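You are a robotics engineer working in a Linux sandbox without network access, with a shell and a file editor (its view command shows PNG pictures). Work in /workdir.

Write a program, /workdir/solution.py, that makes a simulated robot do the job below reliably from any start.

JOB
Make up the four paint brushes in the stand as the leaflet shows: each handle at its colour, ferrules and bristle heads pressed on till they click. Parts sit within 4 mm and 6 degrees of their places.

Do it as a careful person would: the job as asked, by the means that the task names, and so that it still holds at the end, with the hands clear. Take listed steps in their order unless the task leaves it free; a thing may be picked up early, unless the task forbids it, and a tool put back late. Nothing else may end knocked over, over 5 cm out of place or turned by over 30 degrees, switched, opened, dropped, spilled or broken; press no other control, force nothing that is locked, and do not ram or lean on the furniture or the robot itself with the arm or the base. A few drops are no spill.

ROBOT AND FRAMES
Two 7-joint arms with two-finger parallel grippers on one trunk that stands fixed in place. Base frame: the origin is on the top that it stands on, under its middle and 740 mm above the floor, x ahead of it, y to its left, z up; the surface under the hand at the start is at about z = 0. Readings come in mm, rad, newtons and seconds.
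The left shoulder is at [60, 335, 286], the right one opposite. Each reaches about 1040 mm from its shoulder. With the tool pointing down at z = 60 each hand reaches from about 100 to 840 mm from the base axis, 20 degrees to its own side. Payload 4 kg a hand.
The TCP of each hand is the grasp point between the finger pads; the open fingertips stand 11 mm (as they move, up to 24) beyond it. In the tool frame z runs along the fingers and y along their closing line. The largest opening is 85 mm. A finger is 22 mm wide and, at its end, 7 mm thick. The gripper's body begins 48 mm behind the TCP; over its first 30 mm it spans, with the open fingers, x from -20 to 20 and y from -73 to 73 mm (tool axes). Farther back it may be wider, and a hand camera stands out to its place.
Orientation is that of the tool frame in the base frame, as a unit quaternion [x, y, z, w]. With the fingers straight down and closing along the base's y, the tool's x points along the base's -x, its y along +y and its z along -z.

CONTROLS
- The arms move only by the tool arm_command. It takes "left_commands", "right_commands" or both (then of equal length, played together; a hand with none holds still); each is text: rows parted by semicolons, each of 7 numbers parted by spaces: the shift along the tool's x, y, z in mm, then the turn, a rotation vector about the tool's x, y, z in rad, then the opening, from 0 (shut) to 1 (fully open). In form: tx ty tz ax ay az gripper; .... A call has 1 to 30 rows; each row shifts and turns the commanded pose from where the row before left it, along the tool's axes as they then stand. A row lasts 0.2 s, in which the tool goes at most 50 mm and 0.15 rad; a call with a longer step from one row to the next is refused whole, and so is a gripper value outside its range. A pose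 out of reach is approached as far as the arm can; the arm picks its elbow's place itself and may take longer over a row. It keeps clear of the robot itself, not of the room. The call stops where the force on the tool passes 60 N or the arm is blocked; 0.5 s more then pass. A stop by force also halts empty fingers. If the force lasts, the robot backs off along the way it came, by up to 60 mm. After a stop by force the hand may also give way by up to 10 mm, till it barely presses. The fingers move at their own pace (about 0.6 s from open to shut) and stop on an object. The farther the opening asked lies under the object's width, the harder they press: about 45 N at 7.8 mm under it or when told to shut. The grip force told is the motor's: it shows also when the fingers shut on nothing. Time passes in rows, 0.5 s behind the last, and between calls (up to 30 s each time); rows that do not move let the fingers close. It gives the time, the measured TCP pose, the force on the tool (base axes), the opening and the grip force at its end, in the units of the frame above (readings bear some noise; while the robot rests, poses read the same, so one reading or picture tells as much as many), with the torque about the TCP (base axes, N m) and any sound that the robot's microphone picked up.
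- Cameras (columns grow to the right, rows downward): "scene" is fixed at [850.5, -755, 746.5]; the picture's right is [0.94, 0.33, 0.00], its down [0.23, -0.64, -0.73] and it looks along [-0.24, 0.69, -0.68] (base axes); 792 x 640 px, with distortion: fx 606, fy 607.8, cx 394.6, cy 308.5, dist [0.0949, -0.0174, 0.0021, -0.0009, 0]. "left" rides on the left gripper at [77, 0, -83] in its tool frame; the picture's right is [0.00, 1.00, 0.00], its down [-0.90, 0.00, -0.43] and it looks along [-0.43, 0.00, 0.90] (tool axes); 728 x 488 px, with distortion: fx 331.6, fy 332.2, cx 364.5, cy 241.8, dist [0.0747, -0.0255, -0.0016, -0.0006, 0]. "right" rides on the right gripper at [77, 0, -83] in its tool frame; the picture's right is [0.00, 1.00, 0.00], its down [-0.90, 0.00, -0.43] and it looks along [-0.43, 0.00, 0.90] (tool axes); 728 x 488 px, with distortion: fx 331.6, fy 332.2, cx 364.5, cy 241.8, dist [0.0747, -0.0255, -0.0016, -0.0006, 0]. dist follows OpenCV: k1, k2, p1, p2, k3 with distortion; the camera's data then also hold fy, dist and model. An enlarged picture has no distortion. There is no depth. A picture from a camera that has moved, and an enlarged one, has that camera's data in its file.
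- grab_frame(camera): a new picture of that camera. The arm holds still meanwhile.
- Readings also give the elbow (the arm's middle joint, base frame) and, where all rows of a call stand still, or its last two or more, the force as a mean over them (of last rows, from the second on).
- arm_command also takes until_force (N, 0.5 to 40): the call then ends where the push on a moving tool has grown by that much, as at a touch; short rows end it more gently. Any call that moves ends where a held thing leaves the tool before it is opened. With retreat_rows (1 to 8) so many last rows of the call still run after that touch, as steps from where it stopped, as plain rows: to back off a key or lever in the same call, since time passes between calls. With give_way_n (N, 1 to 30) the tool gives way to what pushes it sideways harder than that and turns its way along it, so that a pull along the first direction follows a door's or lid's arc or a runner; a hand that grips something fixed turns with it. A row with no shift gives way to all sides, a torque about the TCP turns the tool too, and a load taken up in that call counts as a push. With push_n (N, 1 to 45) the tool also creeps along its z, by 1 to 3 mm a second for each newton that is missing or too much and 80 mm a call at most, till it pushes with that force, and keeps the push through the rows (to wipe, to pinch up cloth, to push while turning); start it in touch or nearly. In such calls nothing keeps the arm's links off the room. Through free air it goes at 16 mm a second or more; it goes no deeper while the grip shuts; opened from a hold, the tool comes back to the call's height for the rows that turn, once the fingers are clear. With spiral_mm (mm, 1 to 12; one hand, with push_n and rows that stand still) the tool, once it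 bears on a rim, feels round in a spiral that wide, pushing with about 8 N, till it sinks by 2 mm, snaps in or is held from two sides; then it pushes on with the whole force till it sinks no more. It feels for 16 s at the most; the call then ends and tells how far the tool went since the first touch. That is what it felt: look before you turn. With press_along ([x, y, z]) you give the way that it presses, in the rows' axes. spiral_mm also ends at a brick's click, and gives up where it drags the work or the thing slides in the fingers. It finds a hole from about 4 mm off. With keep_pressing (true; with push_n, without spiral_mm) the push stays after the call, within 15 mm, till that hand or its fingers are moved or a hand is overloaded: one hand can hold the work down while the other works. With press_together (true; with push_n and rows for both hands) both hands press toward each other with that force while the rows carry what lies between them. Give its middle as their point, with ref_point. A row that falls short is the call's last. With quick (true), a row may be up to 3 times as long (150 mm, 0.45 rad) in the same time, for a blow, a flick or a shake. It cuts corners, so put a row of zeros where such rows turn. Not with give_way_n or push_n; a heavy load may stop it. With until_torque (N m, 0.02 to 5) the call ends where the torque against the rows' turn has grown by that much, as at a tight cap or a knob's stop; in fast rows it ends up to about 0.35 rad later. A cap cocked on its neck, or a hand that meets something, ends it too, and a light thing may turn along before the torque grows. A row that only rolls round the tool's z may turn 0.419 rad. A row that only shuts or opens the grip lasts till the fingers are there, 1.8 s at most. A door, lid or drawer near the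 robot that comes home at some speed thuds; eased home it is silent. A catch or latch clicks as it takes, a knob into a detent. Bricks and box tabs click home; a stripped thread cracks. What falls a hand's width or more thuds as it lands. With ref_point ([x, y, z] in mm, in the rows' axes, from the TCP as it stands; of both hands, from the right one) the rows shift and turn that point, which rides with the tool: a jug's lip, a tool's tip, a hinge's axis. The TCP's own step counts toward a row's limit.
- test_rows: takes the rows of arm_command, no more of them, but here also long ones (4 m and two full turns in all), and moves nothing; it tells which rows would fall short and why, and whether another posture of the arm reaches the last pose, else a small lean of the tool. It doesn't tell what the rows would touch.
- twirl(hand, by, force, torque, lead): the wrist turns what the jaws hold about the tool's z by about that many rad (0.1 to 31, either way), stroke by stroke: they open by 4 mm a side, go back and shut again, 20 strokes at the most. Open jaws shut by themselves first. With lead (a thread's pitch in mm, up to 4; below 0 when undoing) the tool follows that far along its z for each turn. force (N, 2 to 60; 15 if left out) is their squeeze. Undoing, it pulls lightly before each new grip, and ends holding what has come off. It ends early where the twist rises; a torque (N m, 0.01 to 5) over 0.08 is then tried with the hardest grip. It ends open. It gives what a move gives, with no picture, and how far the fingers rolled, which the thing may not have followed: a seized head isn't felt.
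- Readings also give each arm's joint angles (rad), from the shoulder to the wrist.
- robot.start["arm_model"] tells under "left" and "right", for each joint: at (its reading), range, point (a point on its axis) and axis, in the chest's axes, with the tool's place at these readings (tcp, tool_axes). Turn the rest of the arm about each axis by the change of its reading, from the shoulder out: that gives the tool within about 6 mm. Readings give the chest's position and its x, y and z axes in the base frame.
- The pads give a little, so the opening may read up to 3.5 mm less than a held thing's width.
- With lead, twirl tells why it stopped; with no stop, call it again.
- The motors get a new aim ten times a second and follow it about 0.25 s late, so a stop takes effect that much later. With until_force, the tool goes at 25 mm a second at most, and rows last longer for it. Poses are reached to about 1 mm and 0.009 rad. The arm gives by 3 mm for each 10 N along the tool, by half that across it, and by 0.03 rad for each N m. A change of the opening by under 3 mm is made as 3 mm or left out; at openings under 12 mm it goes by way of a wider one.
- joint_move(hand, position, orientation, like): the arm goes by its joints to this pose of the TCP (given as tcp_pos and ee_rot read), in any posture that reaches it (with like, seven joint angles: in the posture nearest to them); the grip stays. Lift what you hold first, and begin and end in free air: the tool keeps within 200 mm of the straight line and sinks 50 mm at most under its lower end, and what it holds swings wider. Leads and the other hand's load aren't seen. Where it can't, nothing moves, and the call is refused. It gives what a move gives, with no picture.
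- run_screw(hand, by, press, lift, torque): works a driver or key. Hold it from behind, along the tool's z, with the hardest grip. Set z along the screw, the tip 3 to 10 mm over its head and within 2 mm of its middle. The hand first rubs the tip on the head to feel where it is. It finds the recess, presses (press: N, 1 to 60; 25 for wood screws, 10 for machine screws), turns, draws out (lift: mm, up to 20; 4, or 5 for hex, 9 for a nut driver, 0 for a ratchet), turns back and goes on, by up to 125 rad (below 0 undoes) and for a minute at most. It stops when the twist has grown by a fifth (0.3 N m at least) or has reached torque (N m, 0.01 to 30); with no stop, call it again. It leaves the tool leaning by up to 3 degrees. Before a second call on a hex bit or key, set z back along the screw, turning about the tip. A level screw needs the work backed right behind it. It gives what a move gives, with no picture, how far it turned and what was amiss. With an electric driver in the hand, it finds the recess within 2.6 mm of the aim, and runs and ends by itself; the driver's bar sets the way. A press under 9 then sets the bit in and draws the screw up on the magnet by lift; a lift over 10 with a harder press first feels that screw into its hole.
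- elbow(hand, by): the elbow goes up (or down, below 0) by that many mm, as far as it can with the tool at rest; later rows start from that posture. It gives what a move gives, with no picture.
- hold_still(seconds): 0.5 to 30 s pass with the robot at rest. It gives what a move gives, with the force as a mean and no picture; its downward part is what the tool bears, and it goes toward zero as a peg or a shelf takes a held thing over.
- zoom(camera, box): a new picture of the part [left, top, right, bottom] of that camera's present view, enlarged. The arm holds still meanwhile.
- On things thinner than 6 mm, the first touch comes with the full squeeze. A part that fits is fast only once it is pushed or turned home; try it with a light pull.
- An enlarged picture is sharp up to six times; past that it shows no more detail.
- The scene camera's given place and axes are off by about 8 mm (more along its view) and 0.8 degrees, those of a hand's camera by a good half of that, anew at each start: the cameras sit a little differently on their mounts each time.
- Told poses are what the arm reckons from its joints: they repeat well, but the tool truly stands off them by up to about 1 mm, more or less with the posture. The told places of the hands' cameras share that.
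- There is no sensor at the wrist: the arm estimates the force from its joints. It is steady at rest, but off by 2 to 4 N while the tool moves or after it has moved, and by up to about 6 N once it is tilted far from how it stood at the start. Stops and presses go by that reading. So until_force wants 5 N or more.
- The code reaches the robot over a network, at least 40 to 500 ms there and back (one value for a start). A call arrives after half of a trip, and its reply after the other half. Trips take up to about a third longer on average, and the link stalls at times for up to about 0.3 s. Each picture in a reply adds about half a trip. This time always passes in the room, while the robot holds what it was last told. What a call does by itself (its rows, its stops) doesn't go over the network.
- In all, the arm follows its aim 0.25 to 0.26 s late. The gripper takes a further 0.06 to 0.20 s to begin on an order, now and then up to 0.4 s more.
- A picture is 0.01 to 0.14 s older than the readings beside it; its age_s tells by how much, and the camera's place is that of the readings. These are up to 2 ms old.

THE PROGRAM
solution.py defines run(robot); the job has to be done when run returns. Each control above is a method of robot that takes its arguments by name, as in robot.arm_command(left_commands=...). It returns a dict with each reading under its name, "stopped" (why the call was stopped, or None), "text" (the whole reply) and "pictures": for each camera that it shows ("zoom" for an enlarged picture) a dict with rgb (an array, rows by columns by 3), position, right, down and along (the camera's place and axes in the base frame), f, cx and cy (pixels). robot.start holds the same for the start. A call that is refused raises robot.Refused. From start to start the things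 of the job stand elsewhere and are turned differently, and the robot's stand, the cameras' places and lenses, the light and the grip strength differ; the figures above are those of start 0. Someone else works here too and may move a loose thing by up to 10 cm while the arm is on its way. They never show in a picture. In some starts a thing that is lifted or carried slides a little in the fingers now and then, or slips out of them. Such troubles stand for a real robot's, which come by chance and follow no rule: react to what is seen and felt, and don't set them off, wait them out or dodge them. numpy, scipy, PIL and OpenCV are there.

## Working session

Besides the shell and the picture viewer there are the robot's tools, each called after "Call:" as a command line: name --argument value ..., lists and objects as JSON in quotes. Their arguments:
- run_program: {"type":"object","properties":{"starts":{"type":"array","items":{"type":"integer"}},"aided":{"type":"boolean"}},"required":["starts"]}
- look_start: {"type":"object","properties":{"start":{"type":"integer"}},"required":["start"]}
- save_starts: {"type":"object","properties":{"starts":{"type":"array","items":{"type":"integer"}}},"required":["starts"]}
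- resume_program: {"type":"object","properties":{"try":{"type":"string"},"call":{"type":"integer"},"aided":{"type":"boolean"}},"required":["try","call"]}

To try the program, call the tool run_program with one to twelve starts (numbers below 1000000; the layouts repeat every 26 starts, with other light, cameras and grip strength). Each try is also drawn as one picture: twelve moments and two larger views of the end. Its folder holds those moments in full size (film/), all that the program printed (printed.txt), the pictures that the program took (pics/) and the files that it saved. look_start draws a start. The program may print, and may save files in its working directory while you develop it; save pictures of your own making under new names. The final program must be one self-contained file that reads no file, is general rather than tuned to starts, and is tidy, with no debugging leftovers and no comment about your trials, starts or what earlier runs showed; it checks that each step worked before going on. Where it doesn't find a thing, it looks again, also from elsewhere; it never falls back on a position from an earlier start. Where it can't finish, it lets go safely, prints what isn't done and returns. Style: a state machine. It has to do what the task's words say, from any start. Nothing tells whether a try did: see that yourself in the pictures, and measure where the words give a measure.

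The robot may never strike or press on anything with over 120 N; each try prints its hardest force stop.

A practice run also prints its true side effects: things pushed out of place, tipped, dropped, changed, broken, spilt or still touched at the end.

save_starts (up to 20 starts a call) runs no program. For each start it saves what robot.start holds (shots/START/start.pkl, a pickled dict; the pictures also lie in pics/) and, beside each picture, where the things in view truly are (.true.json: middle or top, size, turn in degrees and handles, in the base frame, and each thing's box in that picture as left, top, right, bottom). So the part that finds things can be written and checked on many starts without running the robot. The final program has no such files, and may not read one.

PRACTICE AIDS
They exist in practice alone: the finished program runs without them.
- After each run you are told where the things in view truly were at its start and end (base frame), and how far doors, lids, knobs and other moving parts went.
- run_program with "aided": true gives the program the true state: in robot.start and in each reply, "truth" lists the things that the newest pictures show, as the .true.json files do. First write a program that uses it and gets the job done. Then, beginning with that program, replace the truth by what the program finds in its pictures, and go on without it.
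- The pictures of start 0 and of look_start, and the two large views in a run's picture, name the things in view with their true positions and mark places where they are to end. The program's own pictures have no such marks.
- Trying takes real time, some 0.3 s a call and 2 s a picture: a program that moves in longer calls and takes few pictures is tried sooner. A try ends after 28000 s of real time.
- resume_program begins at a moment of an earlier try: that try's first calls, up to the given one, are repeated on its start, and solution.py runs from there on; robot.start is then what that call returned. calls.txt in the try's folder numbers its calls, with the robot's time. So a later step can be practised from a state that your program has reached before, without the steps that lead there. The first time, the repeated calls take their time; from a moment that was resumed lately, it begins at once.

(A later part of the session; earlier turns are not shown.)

View /workdir/m2.png

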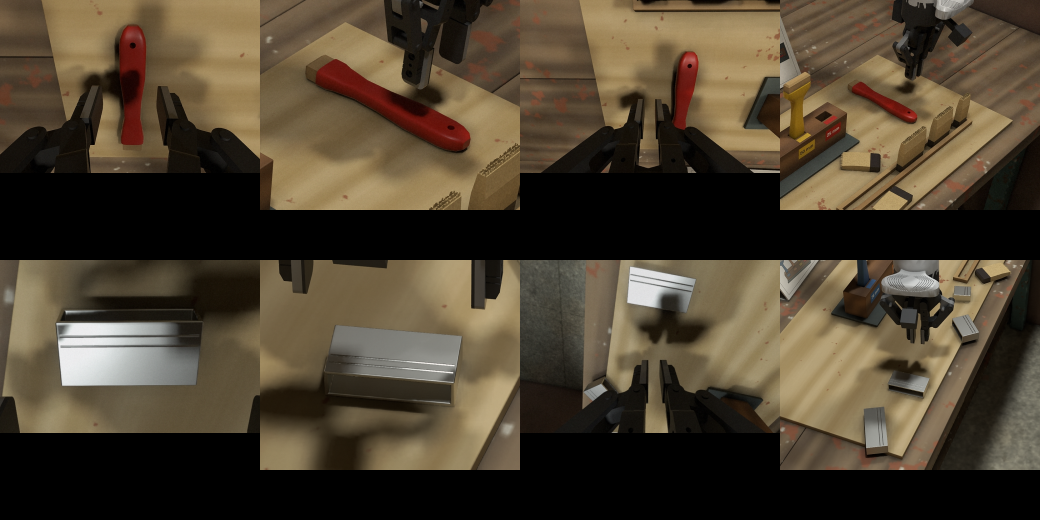

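Call:
run_program --starts '[114,115,116,117,118,119,120,121,122,123,124,125]'

```text
start 114: the program ran to its end; ended at 1148 s after 553 calls; force stops 0; side effects: none; picture: runs/061_start114/film.png
truly, at the start (base frame, mm): blue brush handle middle [712.0, -243.0, 17.0], turned 135.0 degrees; orange brush handle middle [637.0, -169.0, 17.0], turned 135.0 degrees; yellow brush handle middle [277.0, 192.0, 17.0], turned 135.0 degrees; red brush handle middle [213.0, 256.0, 17.0], turned 135.0 degrees; double tin ferrule middle [869.0, -100.0, 18.0], turned -122.0 degrees; twin bristle head middle [533.0, 150.0, 44.0], turned 135.0 degrees; twin bristle head middle [535.0, 226.0, 15.0], turned 111.0 degrees; wide tin ferrule middle [748.0, -99.0, 18.0], turned -139.0 degrees; wide bristle head middle [429.0, 254.0, 44.0], turned 135.0 degrees; medium tin ferrule middle [728.0, 22.0, 18.0], turned -56.0 degrees; medium bristle head middle [368.0, 315.0, 44.0], turned 135.0 degrees; narrow tin ferrule middle [602.0, -20.0, 18.0], turned -90.0 degrees; narrow bristle head middle [321.0, 362.0, 44.0], turned 135.0 degrees; brush leaflet middle [257.0, -163.0, 133.0], turned 144.0 degrees; brush stand middle [458.0, 13.0, 40.0], turned 135.0 degrees; brush job board middle [494.0, 48.0, 9.0], turned 135.0 degrees
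truly, at the end (base frame, mm): blue brush handle middle [546.0, -76.0, 102.0], turned -45.0 degrees; orange brush handle middle [475.0, -5.0, 102.0], turned -45.0 degrees; yellow brush handle middle [416.0, 55.0, 102.0], turned -45.0 degrees; red brush handle middle [367.0, 103.0, 102.0], turned -45.0 degrees; double tin ferrule middle [546.0, -76.0, 185.0], turned 135.0 degrees; twin bristle head middle [533.0, -62.0, 218.0], turned 136.0 degrees; twin bristle head middle [560.0, -89.0, 218.0], turned 135.0 degrees; wide tin ferrule middle [475.0, -5.0, 185.0], turned -45.0 degrees; wide bristle head middle [475.0, -5.0, 218.0], turned -45.0 degrees; medium tin ferrule middle [416.0, 55.0, 185.0], turned 135.0 degrees; medium bristle head middle [416.0, 55.0, 218.0], turned 135.0 degrees; narrow tin ferrule middle [367.0, 103.0, 185.0], turned 135.0 degrees; narrow bristle head middle [367.0, 103.0, 218.0], turned 135.0 degrees; brush leaflet middle [257.0, -163.0, 133.0], turned 144.0 degrees
All four brushes are made up.

start 115: the program ran to its end; ended at 962 s after 568 calls; force stops 0; side effects: none; picture: runs/061_start115/film.png
truly, at the start (base frame, mm): blue brush handle middle [217.0, -181.0, 17.0], turned 45.0 degrees; orange brush handle middle [291.0, -107.0, 17.0], turned 45.0 degrees; yellow brush handle middle [652.0, 253.0, 17.0], turned 45.0 degrees; red brush handle middle [715.0, 317.0, 17.0], turned 45.0 degrees; double tin ferrule middle [281.0, -332.0, 18.0], turned 148.0 degrees; twin bristle head middle [631.0, -46.0, 15.0], turned 127.0 degrees; twin bristle head middle [623.0, 92.0, 15.0], turned 59.0 degrees; wide tin ferrule middle [423.0, -221.0, 18.0], turned 57.0 degrees; wide bristle head middle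 [713.0, 101.0, 44.0], turned 45.0 degrees; medium tin ferrule middle [533.0, -170.0, 18.0], turned -113.0 degrees; medium bristle head middle [774.0, 162.0, 44.0], turned 45.0 degrees; narrow tin ferrule middle [583.0, -85.0, 18.0], turned -85.0 degrees; narrow bristle head middle [822.0, 209.0, 44.0], turned 45.0 degrees; brush leaflet middle [366.0, 340.0, 133.0], turned 50.0 degrees; brush stand middle [472.0, 72.0, 40.0], turned 45.0 degrees; brush job board middle [508.0, 37.0, 9.0], turned 45.0 degrees
truly, at the end (base frame, mm): blue brush handle middle [384.0, -16.0, 102.0], turned -135.0 degrees; orange brush handle middle [454.0, 54.0, 102.0], turned -135.0 degrees; yellow brush handle middle [515.0, 115.0, 102.0], turned -135.0 degrees; red brush handle middle [563.0, 163.0, 102.0], turned -135.0 degrees; double tin ferrule middle [384.0, -16.0, 185.0], turned -135.0 degrees; twin bristle head middle [371.0, -30.0, 218.0], turned 45.0 degrees; twin bristle head middle [398.0, -2.0, 218.0], turned 45.0 degrees; wide tin ferrule middle [454.0, 54.0, 185.0], turned -135.0 degrees; wide bristle head middle [454.0, 54.0, 218.0], turned 45.0 degrees; medium tin ferrule middle [515.0, 115.0, 185.0], turned 45.0 degrees; medium bristle head middle [515.0, 115.0, 218.0], turned -135.0 degrees; narrow tin ferrule middle [563.0, 163.0, 185.0], turned 45.0 degrees; narrow bristle head middle [563.0, 163.0, 218.0], turned 45.0 degrees; brush leaflet middle [366.0, 340.0, 133.0], turned 50.0 degrees; brush stand middle [473.0, 72.0, 40.0], turned 45.0 degrees
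All four brushes are made up.

start 116: the program ran to its end; ended at 1088 s after 599 calls; force stops 0; side effects: none; picture: runs/061_start116/film.png
truly, at the start (base frame, mm): blue brush handle middle [482.0, -375.0, 17.0], turned 90.0 degrees; orange brush handle middle [482.0, -270.0, 17.0], turned 90.0 degrees; yellow brush handle middle [482.0, 240.0, 17.0], turned 90.0 degrees; red brush handle middle [482.0, 330.0, 17.0], turned 90.0 degrees; double tin ferrule middle [674.0, -351.0, 18.0], turned 151.0 degrees; twin bristle head middle [693.0, 37.0, 15.0], turned 114.0 degrees; twin bristle head middle [584.0, 151.0, 15.0], turned 173.0 degrees; wide tin ferrule middle [614.0, -260.0, 18.0], turned 90.0 degrees; wide bristle head middle [633.0, 176.0, 44.0], turned 90.0 degrees; medium tin ferrule middle [617.0, -148.0, 18.0], turned 10.0 degrees; medium bristle head middle [633.0, 262.0, 44.0], turned 90.0 degrees; narrow tin ferrule middle [663.0, -47.0, 18.0], turned -72.0 degrees; narrow bristle head middle [633.0, 329.0, 44.0], turned 90.0 degrees; brush leaflet middle [192.0, -23.0, 133.0], turned 84.0 degrees; brush stand middle [483.0, -15.0, 40.0], turned 90.0 degrees; brush job board middle [533.0, -15.0, 9.0], turned 90.0 degrees
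truly, at the end (base frame, mm): blue brush handle middle [483.0, -140.0, 102.0], turned -90.0 degrees; orange brush handle middle [483.0, -40.0, 102.0], turned -90.0 degrees; yellow brush handle middle [483.0, 45.0, 102.0], turned -90.0 degrees; red brush handle middle [483.0, 113.0, 102.0], turned -90.0 degrees; double tin ferrule middle [483.0, -140.0, 185.0], turned 90.0 degrees; twin bristle head middle [483.0, -160.0, 218.0], turned 90.0 degrees; twin bristle head middle [483.0, -121.0, 218.0], turned 90.0 degrees; wide tin ferrule middle [483.0, -40.0, 185.0], turned 90.0 degrees; wide bristle head middle [483.0, -40.0, 219.0], turned 90.0 degrees; medium tin ferrule middle [483.0, 45.0, 185.0], turned 90.0 degrees; medium bristle head middle [483.0, 45.0, 218.0], turned 90.0 degrees; narrow tin ferrule middle [483.0, 113.0, 185.0], turned 90.0 degrees; narrow bristle head middle [483.0, 113.0, 218.0], turned 90.0 degrees
INSERT: the double ferrule came down on the rim
ALIGN: the medium head slipped out of the left hand
All four brushes are made up.

start 117: the program ran to its end; ended at 897 s after 537 calls; force stops 0; side effects: none; picture: runs/061_start117/film.png
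truly, at the start (base frame, mm): blue brush handle middle [482.0, -375.0, 17.0], turned 90.0 degrees; orange brush handle middle [482.0, -270.0, 17.0], turned 90.0 degrees; yellow brush handle middle [482.0, 240.0, 17.0], turned 90.0 degrees; red brush handle middle [482.0, 330.0, 17.0], turned 90.0 degrees; double tin ferrule middle [634.0, -430.0, 18.0], turned -61.0 degrees; twin bristle head middle [633.0, 29.0, 44.0], turned 90.0 degrees; twin bristle head middle [691.0, 46.0, 15.0], turned 61.0 degrees; wide tin ferrule middle [617.0, -244.0, 18.0], turned -40.0 degrees; wide bristle head middle [633.0, 176.0, 44.0], turned 90.0 degrees; medium tin ferrule middle [677.0, -156.0, 18.0], turned -171.0 degrees; medium bristle head middle [633.0, 262.0, 44.0], turned 90.0 degrees; narrow tin ferrule middle [604.0, -85.0, 18.0], turned 3.0 degrees; narrow bristle head middle [633.0, 329.0, 44.0], turned 90.0 degrees; brush stand middle [483.0, -15.0, 40.0], turned 90.0 degrees; brush job board middle [533.0, -15.0, 9.0], turned 90.0 degrees; brush leaflet middle [194.0, -31.0, 133.0], turned 91.0 degrees
truly, at the end (base frame, mm): blue brush handle middle [483.0, -140.0, 102.0], turned -90.0 degrees; orange brush handle middle [483.0, -40.0, 102.0], turned -90.0 degrees; yellow brush handle middle [483.0, 45.0, 102.0], turned -90.0 degrees; red brush handle middle [483.0, 113.0, 102.0], turned -90.0 degrees; double tin ferrule middle [483.0, -140.0, 185.0], turned 90.0 degrees; twin bristle head middle [483.0, -120.0, 218.0], turned 89.0 degrees; twin bristle head middle [483.0, -159.0, 218.0], turned 89.0 degrees; wide tin ferrule middle [483.0, -40.0, 185.0], turned 90.0 degrees; wide bristle head middle [483.0, -40.0, 218.0], turned 90.0 degrees; medium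 tin ferrule middle [483.0, 45.0, 185.0], turned 90.0 degrees; medium bristle head middle [483.0, 45.0, 218.0], turned 90.0 degrees; narrow tin ferrule middle [483.0, 113.0, 185.0], turned 90.0 degrees; narrow bristle head middle [483.0, 113.0, 218.0], turned -90.0 degrees
All four brushes are made up.

start 118: the program ran to its end; ended at 998 s after 562 calls; force stops 0; side effects: none; picture: runs/061_start118/film.png
truly, at the start (base frame, mm): blue brush handle middle [217.0, -181.0, 17.0], turned 45.0 degrees; orange brush handle middle [291.0, -107.0, 17.0], turned 45.0 degrees; yellow brush handle middle [652.0, 253.0, 17.0], turned 45.0 degrees; red brush handle middle [715.0, 317.0, 17.0], turned 45.0 degrees; double tin ferrule middle [317.0, -343.0, 18.0], turned -43.0 degrees; twin bristle head middle [585.0, 8.0, 44.0], turned 53.0 degrees; twin bristle head middle [658.0, -11.0, 15.0], turned -41.0 degrees; wide tin ferrule middle [407.0, -221.0, 18.0], turned 12.0 degrees; wide bristle head middle [713.0, 101.0, 44.0], turned 45.0 degrees; medium tin ferrule middle [449.0, -103.0, 18.0], turned -142.0 degrees; medium bristle head middle [774.0, 162.0, 44.0], turned 45.0 degrees; narrow tin ferrule middle [561.0, -50.0, 18.0], turned 84.0 degrees; narrow bristle head middle [822.0, 209.0, 44.0], turned 45.0 degrees; brush leaflet middle [340.0, 287.0, 133.0], turned 42.0 degrees; brush stand middle [472.0, 72.0, 40.0], turned 45.0 degrees; brush job board middle [508.0, 37.0, 9.0], turned 45.0 degrees
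truly, at the end (base frame, mm): blue brush handle middle [384.0, -16.0, 102.0], turned -136.0 degrees; orange brush handle middle [454.0, 54.0, 102.0], turned -135.0 degrees; yellow brush handle middle [514.0, 115.0, 102.0], turned -135.0 degrees; red brush handle middle [563.0, 162.0, 102.0], turned -135.0 degrees; double tin ferrule middle [384.0, -16.0, 185.0], turned 44.0 degrees; twin bristle head middle [398.0, -3.0, 218.0], turned 45.0 degrees; twin bristle head middle [370.0, -30.0, 218.0], turned 45.0 degrees; wide tin ferrule middle [454.0, 54.0, 185.0], turned -135.0 degrees; wide bristle head middle [454.0, 54.0, 218.0], turned 45.0 degrees; medium tin ferrule middle [514.0, 115.0, 185.0], turned 45.0 degrees; medium bristle head middle [514.0, 115.0, 218.0], turned 45.0 degrees; narrow tin ferrule middle [563.0, 162.0, 185.0], turned 45.0 degrees; narrow bristle head middle [563.0, 162.0, 218.0], turned 45.0 degrees; brush leaflet middle [340.0, 287.0, 133.0], turned 42.0 degrees; brush stand middle [472.0, 72.0, 40.0], turned 45.0 degrees
All four brushes are made up.

start 119: the program ran to its end; ended at 963 s after 544 calls; force stops 0; side effects: none; picture: runs/061_start119/film.png
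truly, at the start (base frame, mm): blue brush handle middle [217.0, -181.0, 17.0], turned 45.0 degrees; orange brush handle middle [291.0, -107.0, 17.0], turned 45.0 degrees; yellow brush handle middle [652.0, 253.0, 17.0], turned 45.0 degrees; red brush handle middle [715.0, 317.0, 17.0], turned 45.0 degrees; double tin ferrule middle [347.0, -313.0, 18.0], turned 9.0 degrees; twin bristle head middle [610.0, -3.0, 44.0], turned 45.0 degrees; twin bristle head middle [667.0, -23.0, 15.0], turned 112.0 degrees; wide tin ferrule middle [421.0, -182.0, 18.0], turned 22.0 degrees; wide bristle head middle [713.0, 101.0, 44.0], turned 45.0 degrees; medium tin ferrule middle [499.0, -147.0, 18.0], turned -100.0 degrees; medium bristle head middle [774.0, 162.0, 44.0], turned 45.0 degrees; narrow tin ferrule middle [510.0, -67.0, 18.0], turned -36.0 degrees; narrow bristle head middle [822.0, 209.0, 44.0], turned 45.0 degrees; brush leaflet middle [367.0, 337.0, 133.0], turned 41.0 degrees; brush stand middle [472.0, 72.0, 40.0], turned 45.0 degrees; brush job board middle [508.0, 37.0, 9.0], turned 45.0 degrees
truly, at the end (base frame, mm): blue brush handle middle [384.0, -16.0, 102.0], turned -135.0 degrees; orange brush handle middle [454.0, 54.0, 102.0], turned -135.0 degrees; yellow brush handle middle [514.0, 114.0, 102.0], turned -135.0 degrees; red brush handle middle [563.0, 163.0, 102.0], turned -135.0 degrees; double tin ferrule middle [384.0, -16.0, 185.0], turned -135.0 degrees; twin bristle head middle [398.0, -2.0, 218.0], turned 45.0 degrees; twin bristle head middle [370.0, -30.0, 218.0], turned 45.0 degrees; wide tin ferrule middle [454.0, 54.0, 185.0], turned -135.0 degrees; wide bristle head middle [454.0, 54.0, 218.0], turned 45.0 degrees; medium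 tin ferrule middle [514.0, 114.0, 185.0], turned 45.0 degrees; medium bristle head middle [514.0, 114.0, 218.0], turned 44.0 degrees; narrow tin ferrule middle [563.0, 163.0, 185.0], turned 45.0 degrees; narrow bristle head middle [563.0, 163.0, 218.0], turned 45.0 degrees; brush leaflet middle [367.0, 337.0, 133.0], turned 41.0 degrees; brush stand middle [473.0, 72.0, 40.0], turned 45.0 degrees
All four brushes are made up.

start 120: the program ran to its end; ended at 1092 s after 552 calls; force stops 0; side effects: none; picture: runs/061_start120/film.png
truly, at the start (base frame, mm): blue brush handle middle [712.0, -243.0, 17.0], turned 135.0 degrees; orange brush handle middle [637.0, -169.0, 17.0], turned 135.0 degrees; yellow brush handle middle [277.0, 192.0, 17.0], turned 135.0 degrees; red brush handle middle [213.0, 256.0, 17.0], turned 135.0 degrees; double tin ferrule middle [819.0, -192.0, 18.0], turned 141.0 degrees; twin bristle head middle [533.0, 150.0, 44.0], turned 135.0 degrees; twin bristle head middle [570.0, 210.0, 14.0], turned -149.0 degrees; wide tin ferrule middle [741.0, -58.0, 26.0], turned 135.0 degrees; wide bristle head middle [429.0, 254.0, 44.0], turned 135.0 degrees; medium tin ferrule middle [697.0, 33.0, 18.0], turned 15.0 degrees; medium bristle head middle [368.0, 315.0, 44.0], turned 135.0 degrees; narrow tin ferrule middle [666.0, 97.0, 18.0], turned 180.0 degrees; narrow bristle head middle [321.0, 362.0, 44.0], turned 135.0 degrees; brush stand middle [458.0, 13.0, 40.0], turned 135.0 degrees; brush job board middle [494.0, 48.0, 9.0], turned 135.0 degrees
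truly, at the end (base frame, mm): blue brush handle middle [546.0, -76.0, 102.0], turned -45.0 degrees; orange brush handle middle [476.0, -5.0, 102.0], turned -45.0 degrees; yellow brush handle middle [416.0, 55.0, 102.0], turned -45.0 degrees; red brush handle middle [368.0, 103.0, 102.0], turned -45.0 degrees; double tin ferrule middle [546.0, -76.0, 185.0], turned 135.0 degrees; twin bristle head middle [533.0, -62.0, 218.0], turned -45.0 degrees; twin bristle head middle [560.0, -89.0, 218.0], turned 135.0 degrees; wide tin ferrule middle [476.0, -5.0, 185.0], turned 135.0 degrees; wide bristle head middle [476.0, -5.0, 218.0], turned 135.0 degrees; medium tin ferrule middle [416.0, 55.0, 185.0], turned 135.0 degrees; medium bristle head middle [416.0, 55.0, 218.0], turned 135.0 degrees; narrow tin ferrule middle [368.0, 103.0, 185.0], turned 135.0 degrees; narrow bristle head middle [368.0, 104.0, 218.0], turned 135.0 degrees; brush leaflet middle [280.0, -153.0, 133.0], turned 136.0 degrees
All four brushes are made up.

start 121: the program ran to its end; ended at 923 s after 548 calls; force stops 0; side effects: none; picture: runs/061_start121/film.png
truly, at the start (base frame, mm): blue brush handle middle [482.0, -375.0, 17.0], turned 90.0 degrees; orange brush handle middle [482.0, -270.0, 17.0], turned 90.0 degrees; yellow brush handle middle [482.0, 240.0, 17.0], turned 90.0 degrees; red brush handle middle [482.0, 330.0, 17.0], turned 90.0 degrees; double tin ferrule middle [693.0, -439.0, 18.0], turned 158.0 degrees; twin bristle head middle [687.0, 12.0, 15.0], turned 27.0 degrees; twin bristle head middle [706.0, 97.0, 13.0], turned 77.0 degrees; wide tin ferrule middle [633.0, -265.0, 26.0], turned 90.0 degrees; wide bristle head middle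 [633.0, 176.0, 44.0], turned 90.0 degrees; medium tin ferrule middle [694.0, -215.0, 18.0], turned 141.0 degrees; medium bristle head middle [633.0, 262.0, 44.0], turned 90.0 degrees; narrow tin ferrule middle [562.0, -154.0, 18.0], turned 87.0 degrees; narrow bristle head middle [633.0, 329.0, 44.0], turned 90.0 degrees; brush leaflet middle [226.0, 23.0, 133.0], turned 89.0 degrees; brush stand middle [483.0, -15.0, 40.0], turned 90.0 degrees; brush job board middle [533.0, -15.0, 9.0], turned 90.0 degrees
truly, at the end (base frame, mm): blue brush handle middle [483.0, -140.0, 102.0], turned -90.0 degrees; orange brush handle middle [483.0, -40.0, 102.0], turned -90.0 degrees; yellow brush handle middle [483.0, 45.0, 102.0], turned -90.0 degrees; red brush handle middle [483.0, 113.0, 102.0], turned -91.0 degrees; double tin ferrule middle [483.0, -140.0, 185.0], turned 90.0 degrees; twin bristle head middle [483.0, -121.0, 218.0], turned 90.0 degrees; twin bristle head middle [483.0, -160.0, 218.0], turned 90.0 degrees; wide tin ferrule middle [483.0, -40.0, 185.0], turned 90.0 degrees; wide bristle head middle [483.0, -40.0, 218.0], turned 90.0 degrees; medium tin ferrule middle [483.0, 45.0, 185.0], turned 90.0 degrees; medium bristle head middle [483.0, 45.0, 218.0], turned -90.0 degrees; narrow tin ferrule middle [483.0, 113.0, 185.0], turned 90.0 degrees; narrow bristle head middle [483.0, 113.0, 218.0], turned -90.0 degrees; brush leaflet middle [226.0, 23.0, 133.0], turned 89.0 degrees
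All four brushes are made up.

start 122: the program ran to its end; ended at 986 s after 555 calls; force stops 0; side effects: none; picture: runs/061_start122/film.png
truly, at the start (base frame, mm): blue brush handle middle [482.0, -375.0, 17.0], turned 90.0 degrees; orange brush handle middle [482.0, -270.0, 17.0], turned 90.0 degrees; yellow brush handle middle [481.0, 240.0, 17.0], turned 90.0 degrees; red brush handle middle [481.0, 330.0, 17.0], turned 90.0 degrees; double tin ferrule middle [604.0, -370.0, 18.0], turned -70.0 degrees; twin bristle head middle [681.0, 76.0, 15.0], turned 30.0 degrees; twin bristle head middle [685.0, 137.0, 15.0], turned -93.0 degrees; wide tin ferrule middle [615.0, -243.0, 18.0], turned -33.0 degrees; wide bristle head middle [633.0, 176.0, 44.0], turned 90.0 degrees; medium tin ferrule middle [588.0, -189.0, 18.0], turned -163.0 degrees; medium bristle head middle [633.0, 262.0, 44.0], turned 90.0 degrees; narrow tin ferrule middle [640.0, -128.0, 18.0], turned 78.0 degrees; narrow bristle head middle [633.0, 330.0, 44.0], turned 90.0 degrees; brush stand middle [483.0, -15.0, 40.0], turned 90.0 degrees; brush leaflet middle [191.0, -23.0, 133.0], turned 90.0 degrees; brush job board middle [533.0, -15.0, 9.0], turned 90.0 degrees
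truly, at the end (base frame, mm): blue brush handle middle [483.0, -140.0, 102.0], turned -90.0 degrees; orange brush handle middle [483.0, -39.0, 102.0], turned -90.0 degrees; yellow brush handle middle [483.0, 46.0, 102.0], turned -90.0 degrees; red brush handle middle [483.0, 113.0, 102.0], turned -90.0 degrees; double tin ferrule middle [483.0, -140.0, 185.0], turned 90.0 degrees; twin bristle head middle [483.0, -120.0, 217.0], turned 90.0 degrees; twin bristle head middle [483.0, -159.0, 218.0], turned 90.0 degrees; wide tin ferrule middle [483.0, -39.0, 185.0], turned 90.0 degrees; wide bristle head middle [483.0, -39.0, 218.0], turned 90.0 degrees; medium tin ferrule middle [483.0, 46.0, 185.0], turned 90.0 degrees; medium bristle head middle [483.0, 46.0, 218.0], turned -90.0 degrees; narrow tin ferrule middle [483.0, 113.0, 185.0], turned 90.0 degrees; narrow bristle head middle [483.0, 113.0, 218.0], turned 90.0 degrees
All four brushes are made up.

start 123: the program ran to its end; ended at 1099 s after 571 calls; force stops 0; side effects: none; picture: runs/061_start123/film.png
truly, at the start (base frame, mm): blue brush handle middle [712.0, -243.0, 17.0], turned 135.0 degrees; orange brush handle middle [637.0, -169.0, 17.0], turned 135.0 degrees; yellow brush handle middle [277.0, 192.0, 17.0], turned 135.0 degrees; red brush handle middle [213.0, 256.0, 17.0], turned 135.0 degrees; double tin ferrule middle [855.0, -186.0, 18.0], turned -22.0 degrees; twin bristle head middle [526.0, 189.0, 44.0], turned -45.0 degrees; twin bristle head middle [515.0, 240.0, 15.0], turned 50.0 degrees; wide tin ferrule middle [757.0, -64.0, 18.0], turned 79.0 degrees; wide bristle head middle [429.0, 254.0, 44.0], turned 135.0 degrees; medium tin ferrule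 middle [664.0, -28.0, 18.0], turned 56.0 degrees; medium bristle head middle [368.0, 315.0, 44.0], turned 135.0 degrees; narrow tin ferrule middle [655.0, 40.0, 18.0], turned -91.0 degrees; narrow bristle head middle [321.0, 362.0, 44.0], turned 135.0 degrees; brush leaflet middle [274.0, -167.0, 133.0], turned 133.0 degrees; brush stand middle [458.0, 13.0, 40.0], turned 135.0 degrees; brush job board middle [494.0, 48.0, 9.0], turned 135.0 degrees
truly, at the end (base frame, mm): blue brush handle middle [546.0, -76.0, 102.0], turned -45.0 degrees; orange brush handle middle [476.0, -5.0, 102.0], turned -45.0 degrees; yellow brush handle middle [416.0, 55.0, 102.0], turned -45.0 degrees; red brush handle middle [368.0, 103.0, 102.0], turned -45.0 degrees; double tin ferrule middle [546.0, -76.0, 185.0], turned 135.0 degrees; twin bristle head middle [533.0, -62.0, 218.0], turned -45.0 degrees; twin bristle head middle [560.0, -89.0, 218.0], turned 135.0 degrees; wide tin ferrule middle [476.0, -5.0, 185.0], turned 135.0 degrees; wide bristle head middle [476.0, -5.0, 218.0], turned -45.0 degrees; medium tin ferrule middle [416.0, 55.0, 185.0], turned 135.0 degrees; medium bristle head middle [416.0, 55.0, 218.0], turned 135.0 degrees; narrow tin ferrule middle [368.0, 103.0, 185.0], turned 136.0 degrees; narrow bristle head middle [368.0, 103.0, 218.0], turned 135.0 degrees; brush leaflet middle [274.0, -167.0, 133.0], turned 133.0 degrees
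The wide ferrule does not show where the left hand took it.
The wide ferrule does not show where the left hand took it.
All four brushes are made up.

start 124: the program ran to its end; ended at 1060 s after 599 calls; force stops 0; side effects: none; picture: runs/061_start124/film.png
truly, at the start (base frame, mm): blue brush handle middle [217.0, -181.0, 17.0], turned 45.0 degrees; orange brush handle middle [291.0, -107.0, 17.0], turned 45.0 degrees; yellow brush handle middle [652.0, 253.0, 17.0], turned 45.0 degrees; red brush handle middle [715.0, 317.0, 17.0], turned 45.0 degrees; double tin ferrule middle [293.0, -335.0, 18.0], turned 161.0 degrees; twin bristle head middle [646.0, -31.0, 15.0], turned 127.0 degrees; twin bristle head middle [730.0, 48.0, 15.0], turned 111.0 degrees; wide tin ferrule middle [425.0, -227.0, 18.0], turned -74.0 degrees; wide bristle head middle [713.0, 101.0, 44.0], turned 45.0 degrees; medium tin ferrule middle [469.0, -144.0, 26.0], turned 45.0 degrees; medium bristle head middle [774.0, 162.0, 44.0], turned 45.0 degrees; narrow tin ferrule middle [559.0, -67.0, 18.0], turned 86.0 degrees; narrow bristle head middle [822.0, 209.0, 44.0], turned 45.0 degrees; brush stand middle [472.0, 72.0, 40.0], turned 45.0 degrees; brush leaflet middle [235.0, 170.0, 133.0], turned 46.0 degrees; brush job board middle [508.0, 37.0, 9.0], turned 45.0 degrees
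truly, at the end (base frame, mm): blue brush handle middle [384.0, -16.0, 102.0], turned -135.0 degrees; orange brush handle middle [454.0, 54.0, 102.0], turned -135.0 degrees; yellow brush handle middle [515.0, 114.0, 102.0], turned -135.0 degrees; red brush handle middle [563.0, 163.0, 102.0], turned -135.0 degrees; double tin ferrule middle [384.0, -16.0, 185.0], turned -135.0 degrees; twin bristle head middle [398.0, -3.0, 218.0], turned 45.0 degrees; twin bristle head middle [370.0, -30.0, 218.0], turned 45.0 degrees; wide tin ferrule middle [454.0, 54.0, 185.0], turned 45.0 degrees; wide bristle head middle [454.0, 54.0, 218.0], turned 45.0 degrees; medium tin ferrule middle [515.0, 114.0, 185.0], turned 45.0 degrees; medium bristle head middle [515.0, 114.0, 218.0], turned 45.0 degrees; narrow tin ferrule middle [563.0, 163.0, 185.0], turned 45.0 degrees; narrow bristle head middle [563.0, 163.0, 218.0], turned 45.0 degrees; brush leaflet middle [235.0, 170.0, 133.0], turned 46.0 degrees; brush stand middle [473.0, 72.0, 40.0], turned 45.0 degrees
ALIGN: the second twin head slipped out of the left hand
All four brushes are made up.

start 125: the program ran to its end; ended at 1225 s after 663 calls; force stops 0; side effects: none; picture: runs/061_start125/film.png
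truly, at the start (base frame, mm): blue brush handle middle [482.0, -375.0, 17.0], turned 90.0 degrees; orange brush handle middle [482.0, -270.0, 17.0], turned 90.0 degrees; yellow brush handle middle [482.0, 240.0, 17.0], turned 90.0 degrees; red brush handle middle [482.0, 330.0, 17.0], turned 90.0 degrees; double tin ferrule middle [620.0, -436.0, 18.0], turned -95.0 degrees; twin bristle head middle [704.0, 67.0, 13.0], turned 3.0 degrees; twin bristle head middle [690.0, 140.0, 15.0], turned 174.0 degrees; wide tin ferrule middle [647.0, -252.0, 18.0], turned 140.0 degrees; wide bristle head middle [633.0, 176.0, 44.0], turned 90.0 degrees; medium tin ferrule middle [611.0, -150.0, 18.0], turned 85.0 degrees; medium bristle head middle [633.0, 262.0, 44.0], turned 90.0 degrees; narrow tin ferrule middle [649.0, -53.0, 18.0], turned -126.0 degrees; narrow bristle head middle [633.0, 330.0, 44.0], turned 90.0 degrees; brush leaflet middle [213.0, -3.0, 133.0], turned 87.0 degrees; brush stand middle [483.0, -15.0, 40.0], turned 90.0 degrees; brush job board middle [533.0, -15.0, 9.0], turned 90.0 degrees
truly, at the end (base frame, mm): blue brush handle middle [483.0, -140.0, 102.0], turned -90.0 degrees; orange brush handle middle [483.0, -40.0, 102.0], turned -90.0 degrees; yellow brush handle middle [483.0, 45.0, 102.0], turned -90.0 degrees; red brush handle middle [483.0, 113.0, 102.0], turned -90.0 degrees; double tin ferrule middle [483.0, -140.0, 185.0], turned 90.0 degrees; twin bristle head middle [482.0, -121.0, 218.0], turned -90.0 degrees; twin bristle head middle [483.0, -160.0, 218.0], turned 90.0 degrees; wide tin ferrule middle [483.0, -40.0, 185.0], turned 90.0 degrees; wide bristle head middle [483.0, -40.0, 218.0], turned 90.0 degrees; medium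 tin ferrule middle [483.0, 45.0, 185.0], turned 90.0 degrees; medium bristle head middle [483.0, 45.0, 218.0], turned -90.0 degrees; narrow tin ferrule middle [483.0, 113.0, 185.0], turned -90.0 degrees; narrow bristle head middle [483.0, 113.0, 218.0], turned 90.0 degrees; brush leaflet middle [213.0, -3.0, 133.0], turned 87.0 degrees
HAND_OVER: the orange handle slipped out of the right hand
ALIGN: the narrow ferrule slipped out of the left hand
HAND_OVER: the narrow ferrule slipped out of the left hand
HAND_OVER: the second twin head slipped out of the left hand
All four brushes are made up.
```

```bash
cd /workdir && python - <<'EOF'
import cv2,numpy as np,glob
def f(p,S,t=''):
    i=cv2.imread(p) if isinstance(p,str) else p;s=S/max(i.shape[:2]);i=cv2.resize(i,None,fx=s,fy=s,interpolation=cv2.INTER_AREA)[:S,:S];M=np.zeros((int(S*.81),S,3),np.uint8);i=i[:len(M)];M[:i.shape[0],:i.shape[1]]=i
    cv2.putText(M,t,(2,14),0,.5,(0,255,255),1);return M
ims=[f(cv2.imread(sorted(glob.glob(f'runs/061_start{s}/film/*.png'))[-1])[60:460,120:620],330,str(s)) for s in range(114,126)]
cv2.imwrite('m1.png',np.vstack([np.hstack(ims[k:k+4]) for k in (0,4,8)]))
files=sorted(glob.glob('runs/061_start123/pics/*_zoom.png'),key=lambda f:int(f.split('/')[-1].split('_')[0]))
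ims=[f(p,165,p.split('/')[-1][:3]) for p in files[52:92]]
cv2.imwrite('m2.png',np.vstack([np.hstack(ims[k:k+8]) for k in range(0,40,8)]))
EOF
```

```text
(no output)
```

View /workdir/m1.png

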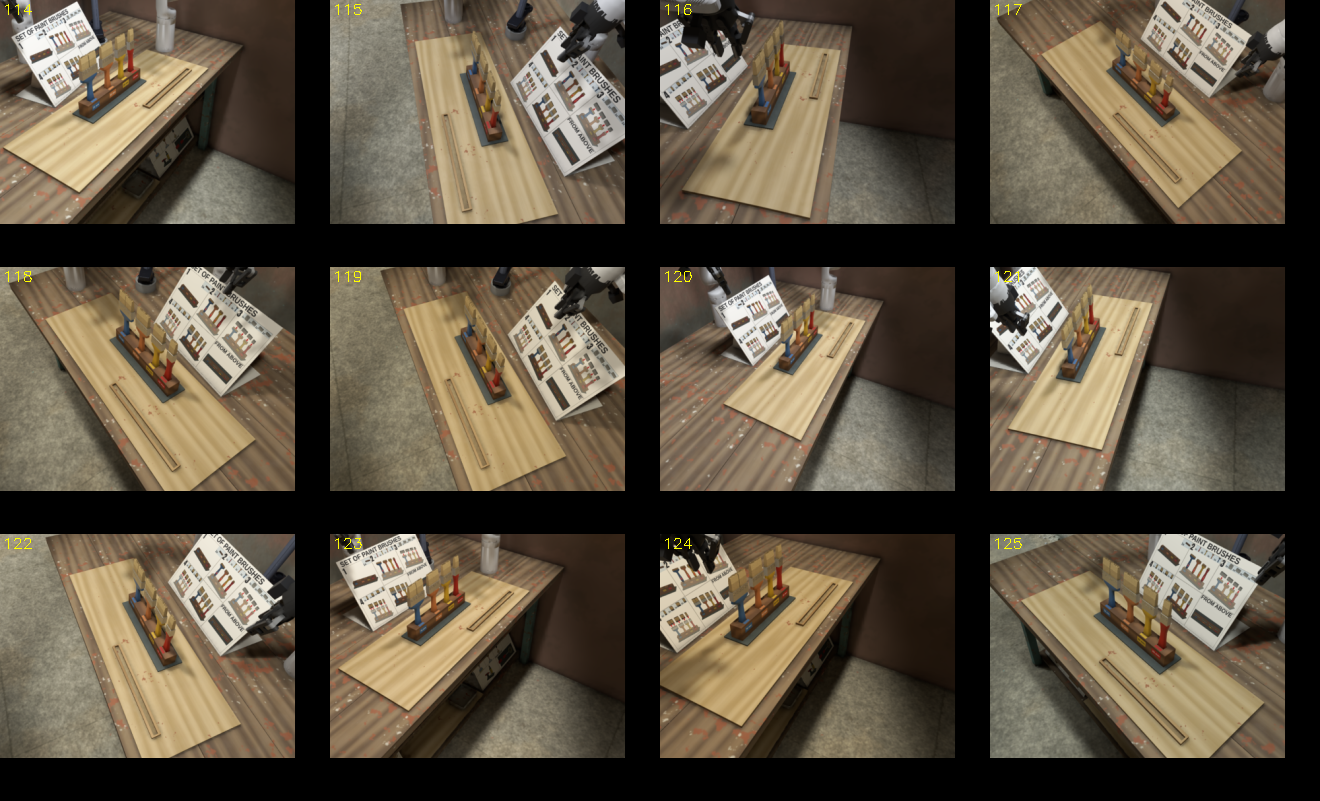

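View /workdir/m2.png

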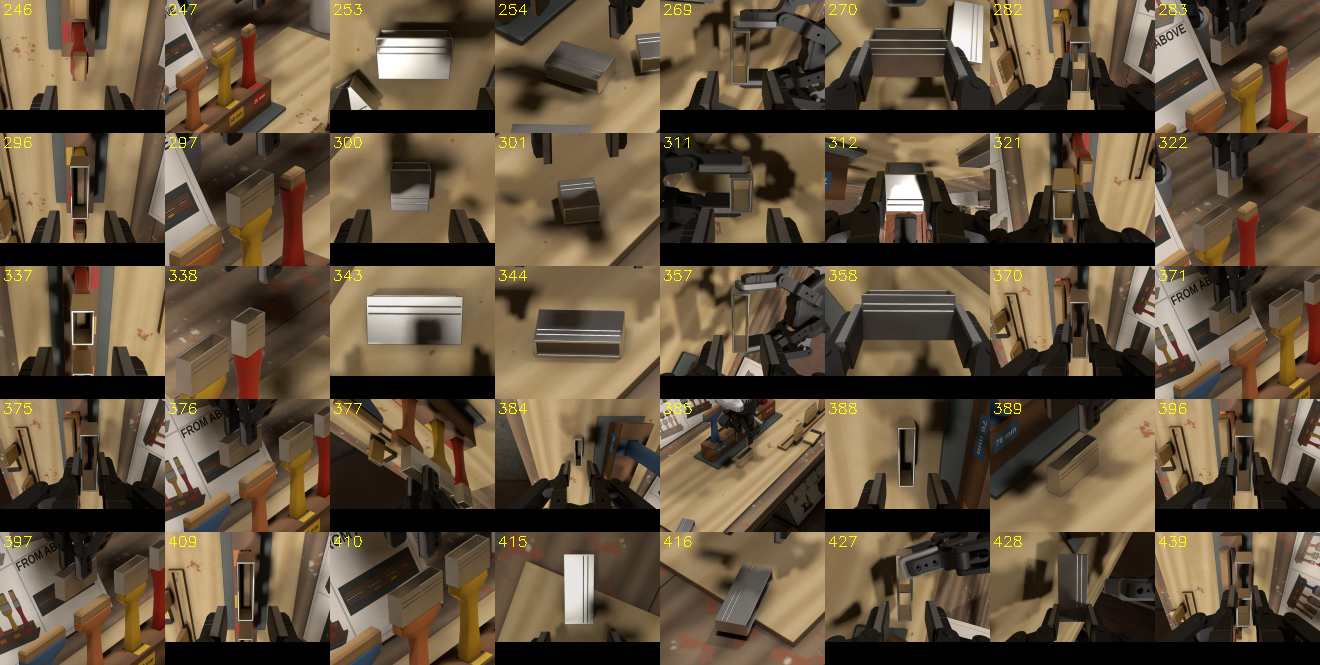

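Call:
run_program --starts '[126,127]'

```text
start 126: the program ran to its end; ended at 1039 s after 568 calls; force stops 0; side effects: none; picture: runs/062_start126/film.png
truly, at the start (base frame, mm): blue brush handle middle [482.0, -375.0, 17.0], turned 90.0 degrees; orange brush handle middle [482.0, -270.0, 17.0], turned 90.0 degrees; yellow brush handle middle [482.0, 240.0, 17.0], turned 90.0 degrees; red brush handle middle [482.0, 330.0, 17.0], turned 90.0 degrees; double tin ferrule middle [622.0, -394.0, 18.0], turned -17.0 degrees; twin bristle head middle [693.0, 72.0, 15.0], turned 125.0 degrees; twin bristle head middle [710.0, 143.0, 13.0], turned -109.0 degrees; wide tin ferrule middle [616.0, -264.0, 18.0], turned 12.0 degrees; wide bristle head middle [633.0, 176.0, 44.0], turned 90.0 degrees; medium tin ferrule middle [667.0, -208.0, 18.0], turned -2.0 degrees; medium bristle head middle [633.0, 262.0, 44.0], turned 90.0 degrees; narrow tin ferrule middle [595.0, -135.0, 18.0], turned 168.0 degrees; narrow bristle head middle [633.0, 329.0, 44.0], turned 90.0 degrees; brush stand middle [483.0, -15.0, 40.0], turned 90.0 degrees; brush job board middle [533.0, -15.0, 9.0], turned 90.0 degrees; brush leaflet middle [225.0, 31.0, 133.0], turned 87.0 degrees
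truly, at the end (base frame, mm): blue brush handle middle [483.0, -140.0, 102.0], turned -90.0 degrees; orange brush handle middle [483.0, -40.0, 102.0], turned -90.0 degrees; yellow brush handle middle [483.0, 45.0, 102.0], turned -90.0 degrees; red brush handle middle [483.0, 113.0, 102.0], turned -90.0 degrees; double tin ferrule middle [483.0, -140.0, 185.0], turned 90.0 degrees; twin bristle head middle [483.0, -121.0, 218.0], turned 90.0 degrees; twin bristle head middle [483.0, -160.0, 218.0], turned 90.0 degrees; wide tin ferrule middle [483.0, -40.0, 185.0], turned 90.0 degrees; wide bristle head middle [483.0, -40.0, 218.0], turned 90.0 degrees; medium tin ferrule middle [483.0, 45.0, 185.0], turned 90.0 degrees; medium bristle head middle [483.0, 45.0, 218.0], turned 90.0 degrees; narrow tin ferrule middle [483.0, 113.0, 185.0], turned 90.0 degrees; narrow bristle head middle [483.0, 113.0, 218.0], turned 90.0 degrees; brush leaflet middle [225.0, 31.0, 133.0], turned 87.0 degrees
All four brushes are made up.

start 127: the program ran to its end; ended at 938 s after 575 calls; force stops 0; side effects: none; picture: runs/062_start127/film.png
truly, at the start (base frame, mm): blue brush handle middle [482.0, -375.0, 17.0], turned 90.0 degrees; orange brush handle middle [482.0, -270.0, 17.0], turned 90.0 degrees; yellow brush handle middle [481.0, 240.0, 17.0], turned 90.0 degrees; red brush handle middle [481.0, 330.0, 17.0], turned 90.0 degrees; double tin ferrule middle [682.0, -366.0, 18.0], turned -142.0 degrees; twin bristle head middle [693.0, 35.0, 15.0], turned -81.0 degrees; twin bristle head middle [676.0, 94.0, 15.0], turned -6.0 degrees; wide tin ferrule middle [619.0, -272.0, 18.0], turned 155.0 degrees; wide bristle head middle [633.0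, 176.0, 44.0], turned 90.0 degrees; medium tin ferrule middle [672.0, -189.0, 18.0], turned -134.0 degrees; medium bristle head middle [633.0, 262.0, 44.0], turned 90.0 degrees; narrow tin ferrule middle [623.0, -39.0, 18.0], turned 176.0 degrees; narrow bristle head middle [633.0, 330.0, 44.0], turned 90.0 degrees; brush stand middle [483.0, -15.0, 40.0], turned 90.0 degrees; brush leaflet middle [218.0, -9.0, 133.0], turned 89.0 degrees; brush job board middle [533.0, -15.0, 9.0], turned 90.0 degrees
truly, at the end (base frame, mm): blue brush handle middle [483.0, -140.0, 102.0], turned -90.0 degrees; orange brush handle middle [483.0, -39.0, 102.0], turned -90.0 degrees; yellow brush handle middle [483.0, 46.0, 102.0], turned -90.0 degrees; red brush handle middle [483.0, 113.0, 102.0], turned -90.0 degrees; double tin ferrule middle [483.0, -140.0, 185.0], turned 90.0 degrees; twin bristle head middle [483.0, -120.0, 218.0], turned 89.0 degrees; twin bristle head middle [483.0, -159.0, 218.0], turned -90.0 degrees; wide tin ferrule middle [483.0, -39.0, 185.0], turned 90.0 degrees; wide bristle head middle [483.0, -39.0, 218.0], turned 90.0 degrees; medium tin ferrule middle [483.0, 46.0, 185.0], turned 90.0 degrees; medium bristle head middle [483.0, 46.0, 218.0], turned -90.0 degrees; narrow tin ferrule middle [483.0, 113.0, 185.0], turned 90.0 degrees; narrow bristle head middle [483.0, 113.0, 218.0], turned 90.0 degrees; brush leaflet middle [218.0, -9.0, 133.0], turned 89.0 degrees
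All four brushes are made up.
```

```bash
cd /workdir && md5sum solution.py final_v60.py runs/06[012]_start*/solution.py | cut -c1-32 | sort | uniq -c; grep -n -i "dev_\|truth\|open(\|pickle\|trial\|earlier run\|todo\|debug" solution.py; grep -n "^ *#" solution.py | cut -c1-130; echo; cat runs/06[012]_start*/printed.txt | sed -E 's/the (left|right) //; s/.*slipped.*/slipped/; s/.*shut to 0.*/missed pick/; s/.*rim.*/rim/' | sort | uniq -c; grep -l slipped runs/06[012]_start*/printed.txt | wc -l
```

```text
     28 0e0284c4e1f4d0443abb8b2e3f984e4d
23:# ---------------------------------------------------------------- geometry
165:# ---------------------------------------------------------------- the things
171:# Brightness, redness and yellowness against the board's: the usual values and their spreads.
357:# The fixed things, in the board's frame, which is the stand's too; only the robot's pieces are in its own.
442:# ---------------------------------------------------------------- seeing
538:        # Upright tin mirrors the board and barely shows; tin that faces up stands out by its hue.
542:    # Edges that fall together in the picture share their weight.
935:# ---------------------------------------------------------------- the arms
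1227:# ---------------------------------------------------------------- what is known of the bench
1495:# ---------------------------------------------------------------- planning
1966:# ---------------------------------------------------------------- the state machine
1996:# For each round of a search: (front, along) of the spot on the board, the camera's range and its yaw.
2030:    # Getting about
2083:    # Finding things
2173:    # Picking up
2272:    # Seating
2388:    # When things go wrong

     26 All four brushes are made up.
      2 The wide ferrule does not show where hand took it.
      2 missed pick
      1 rim
     16 slipped
8
```

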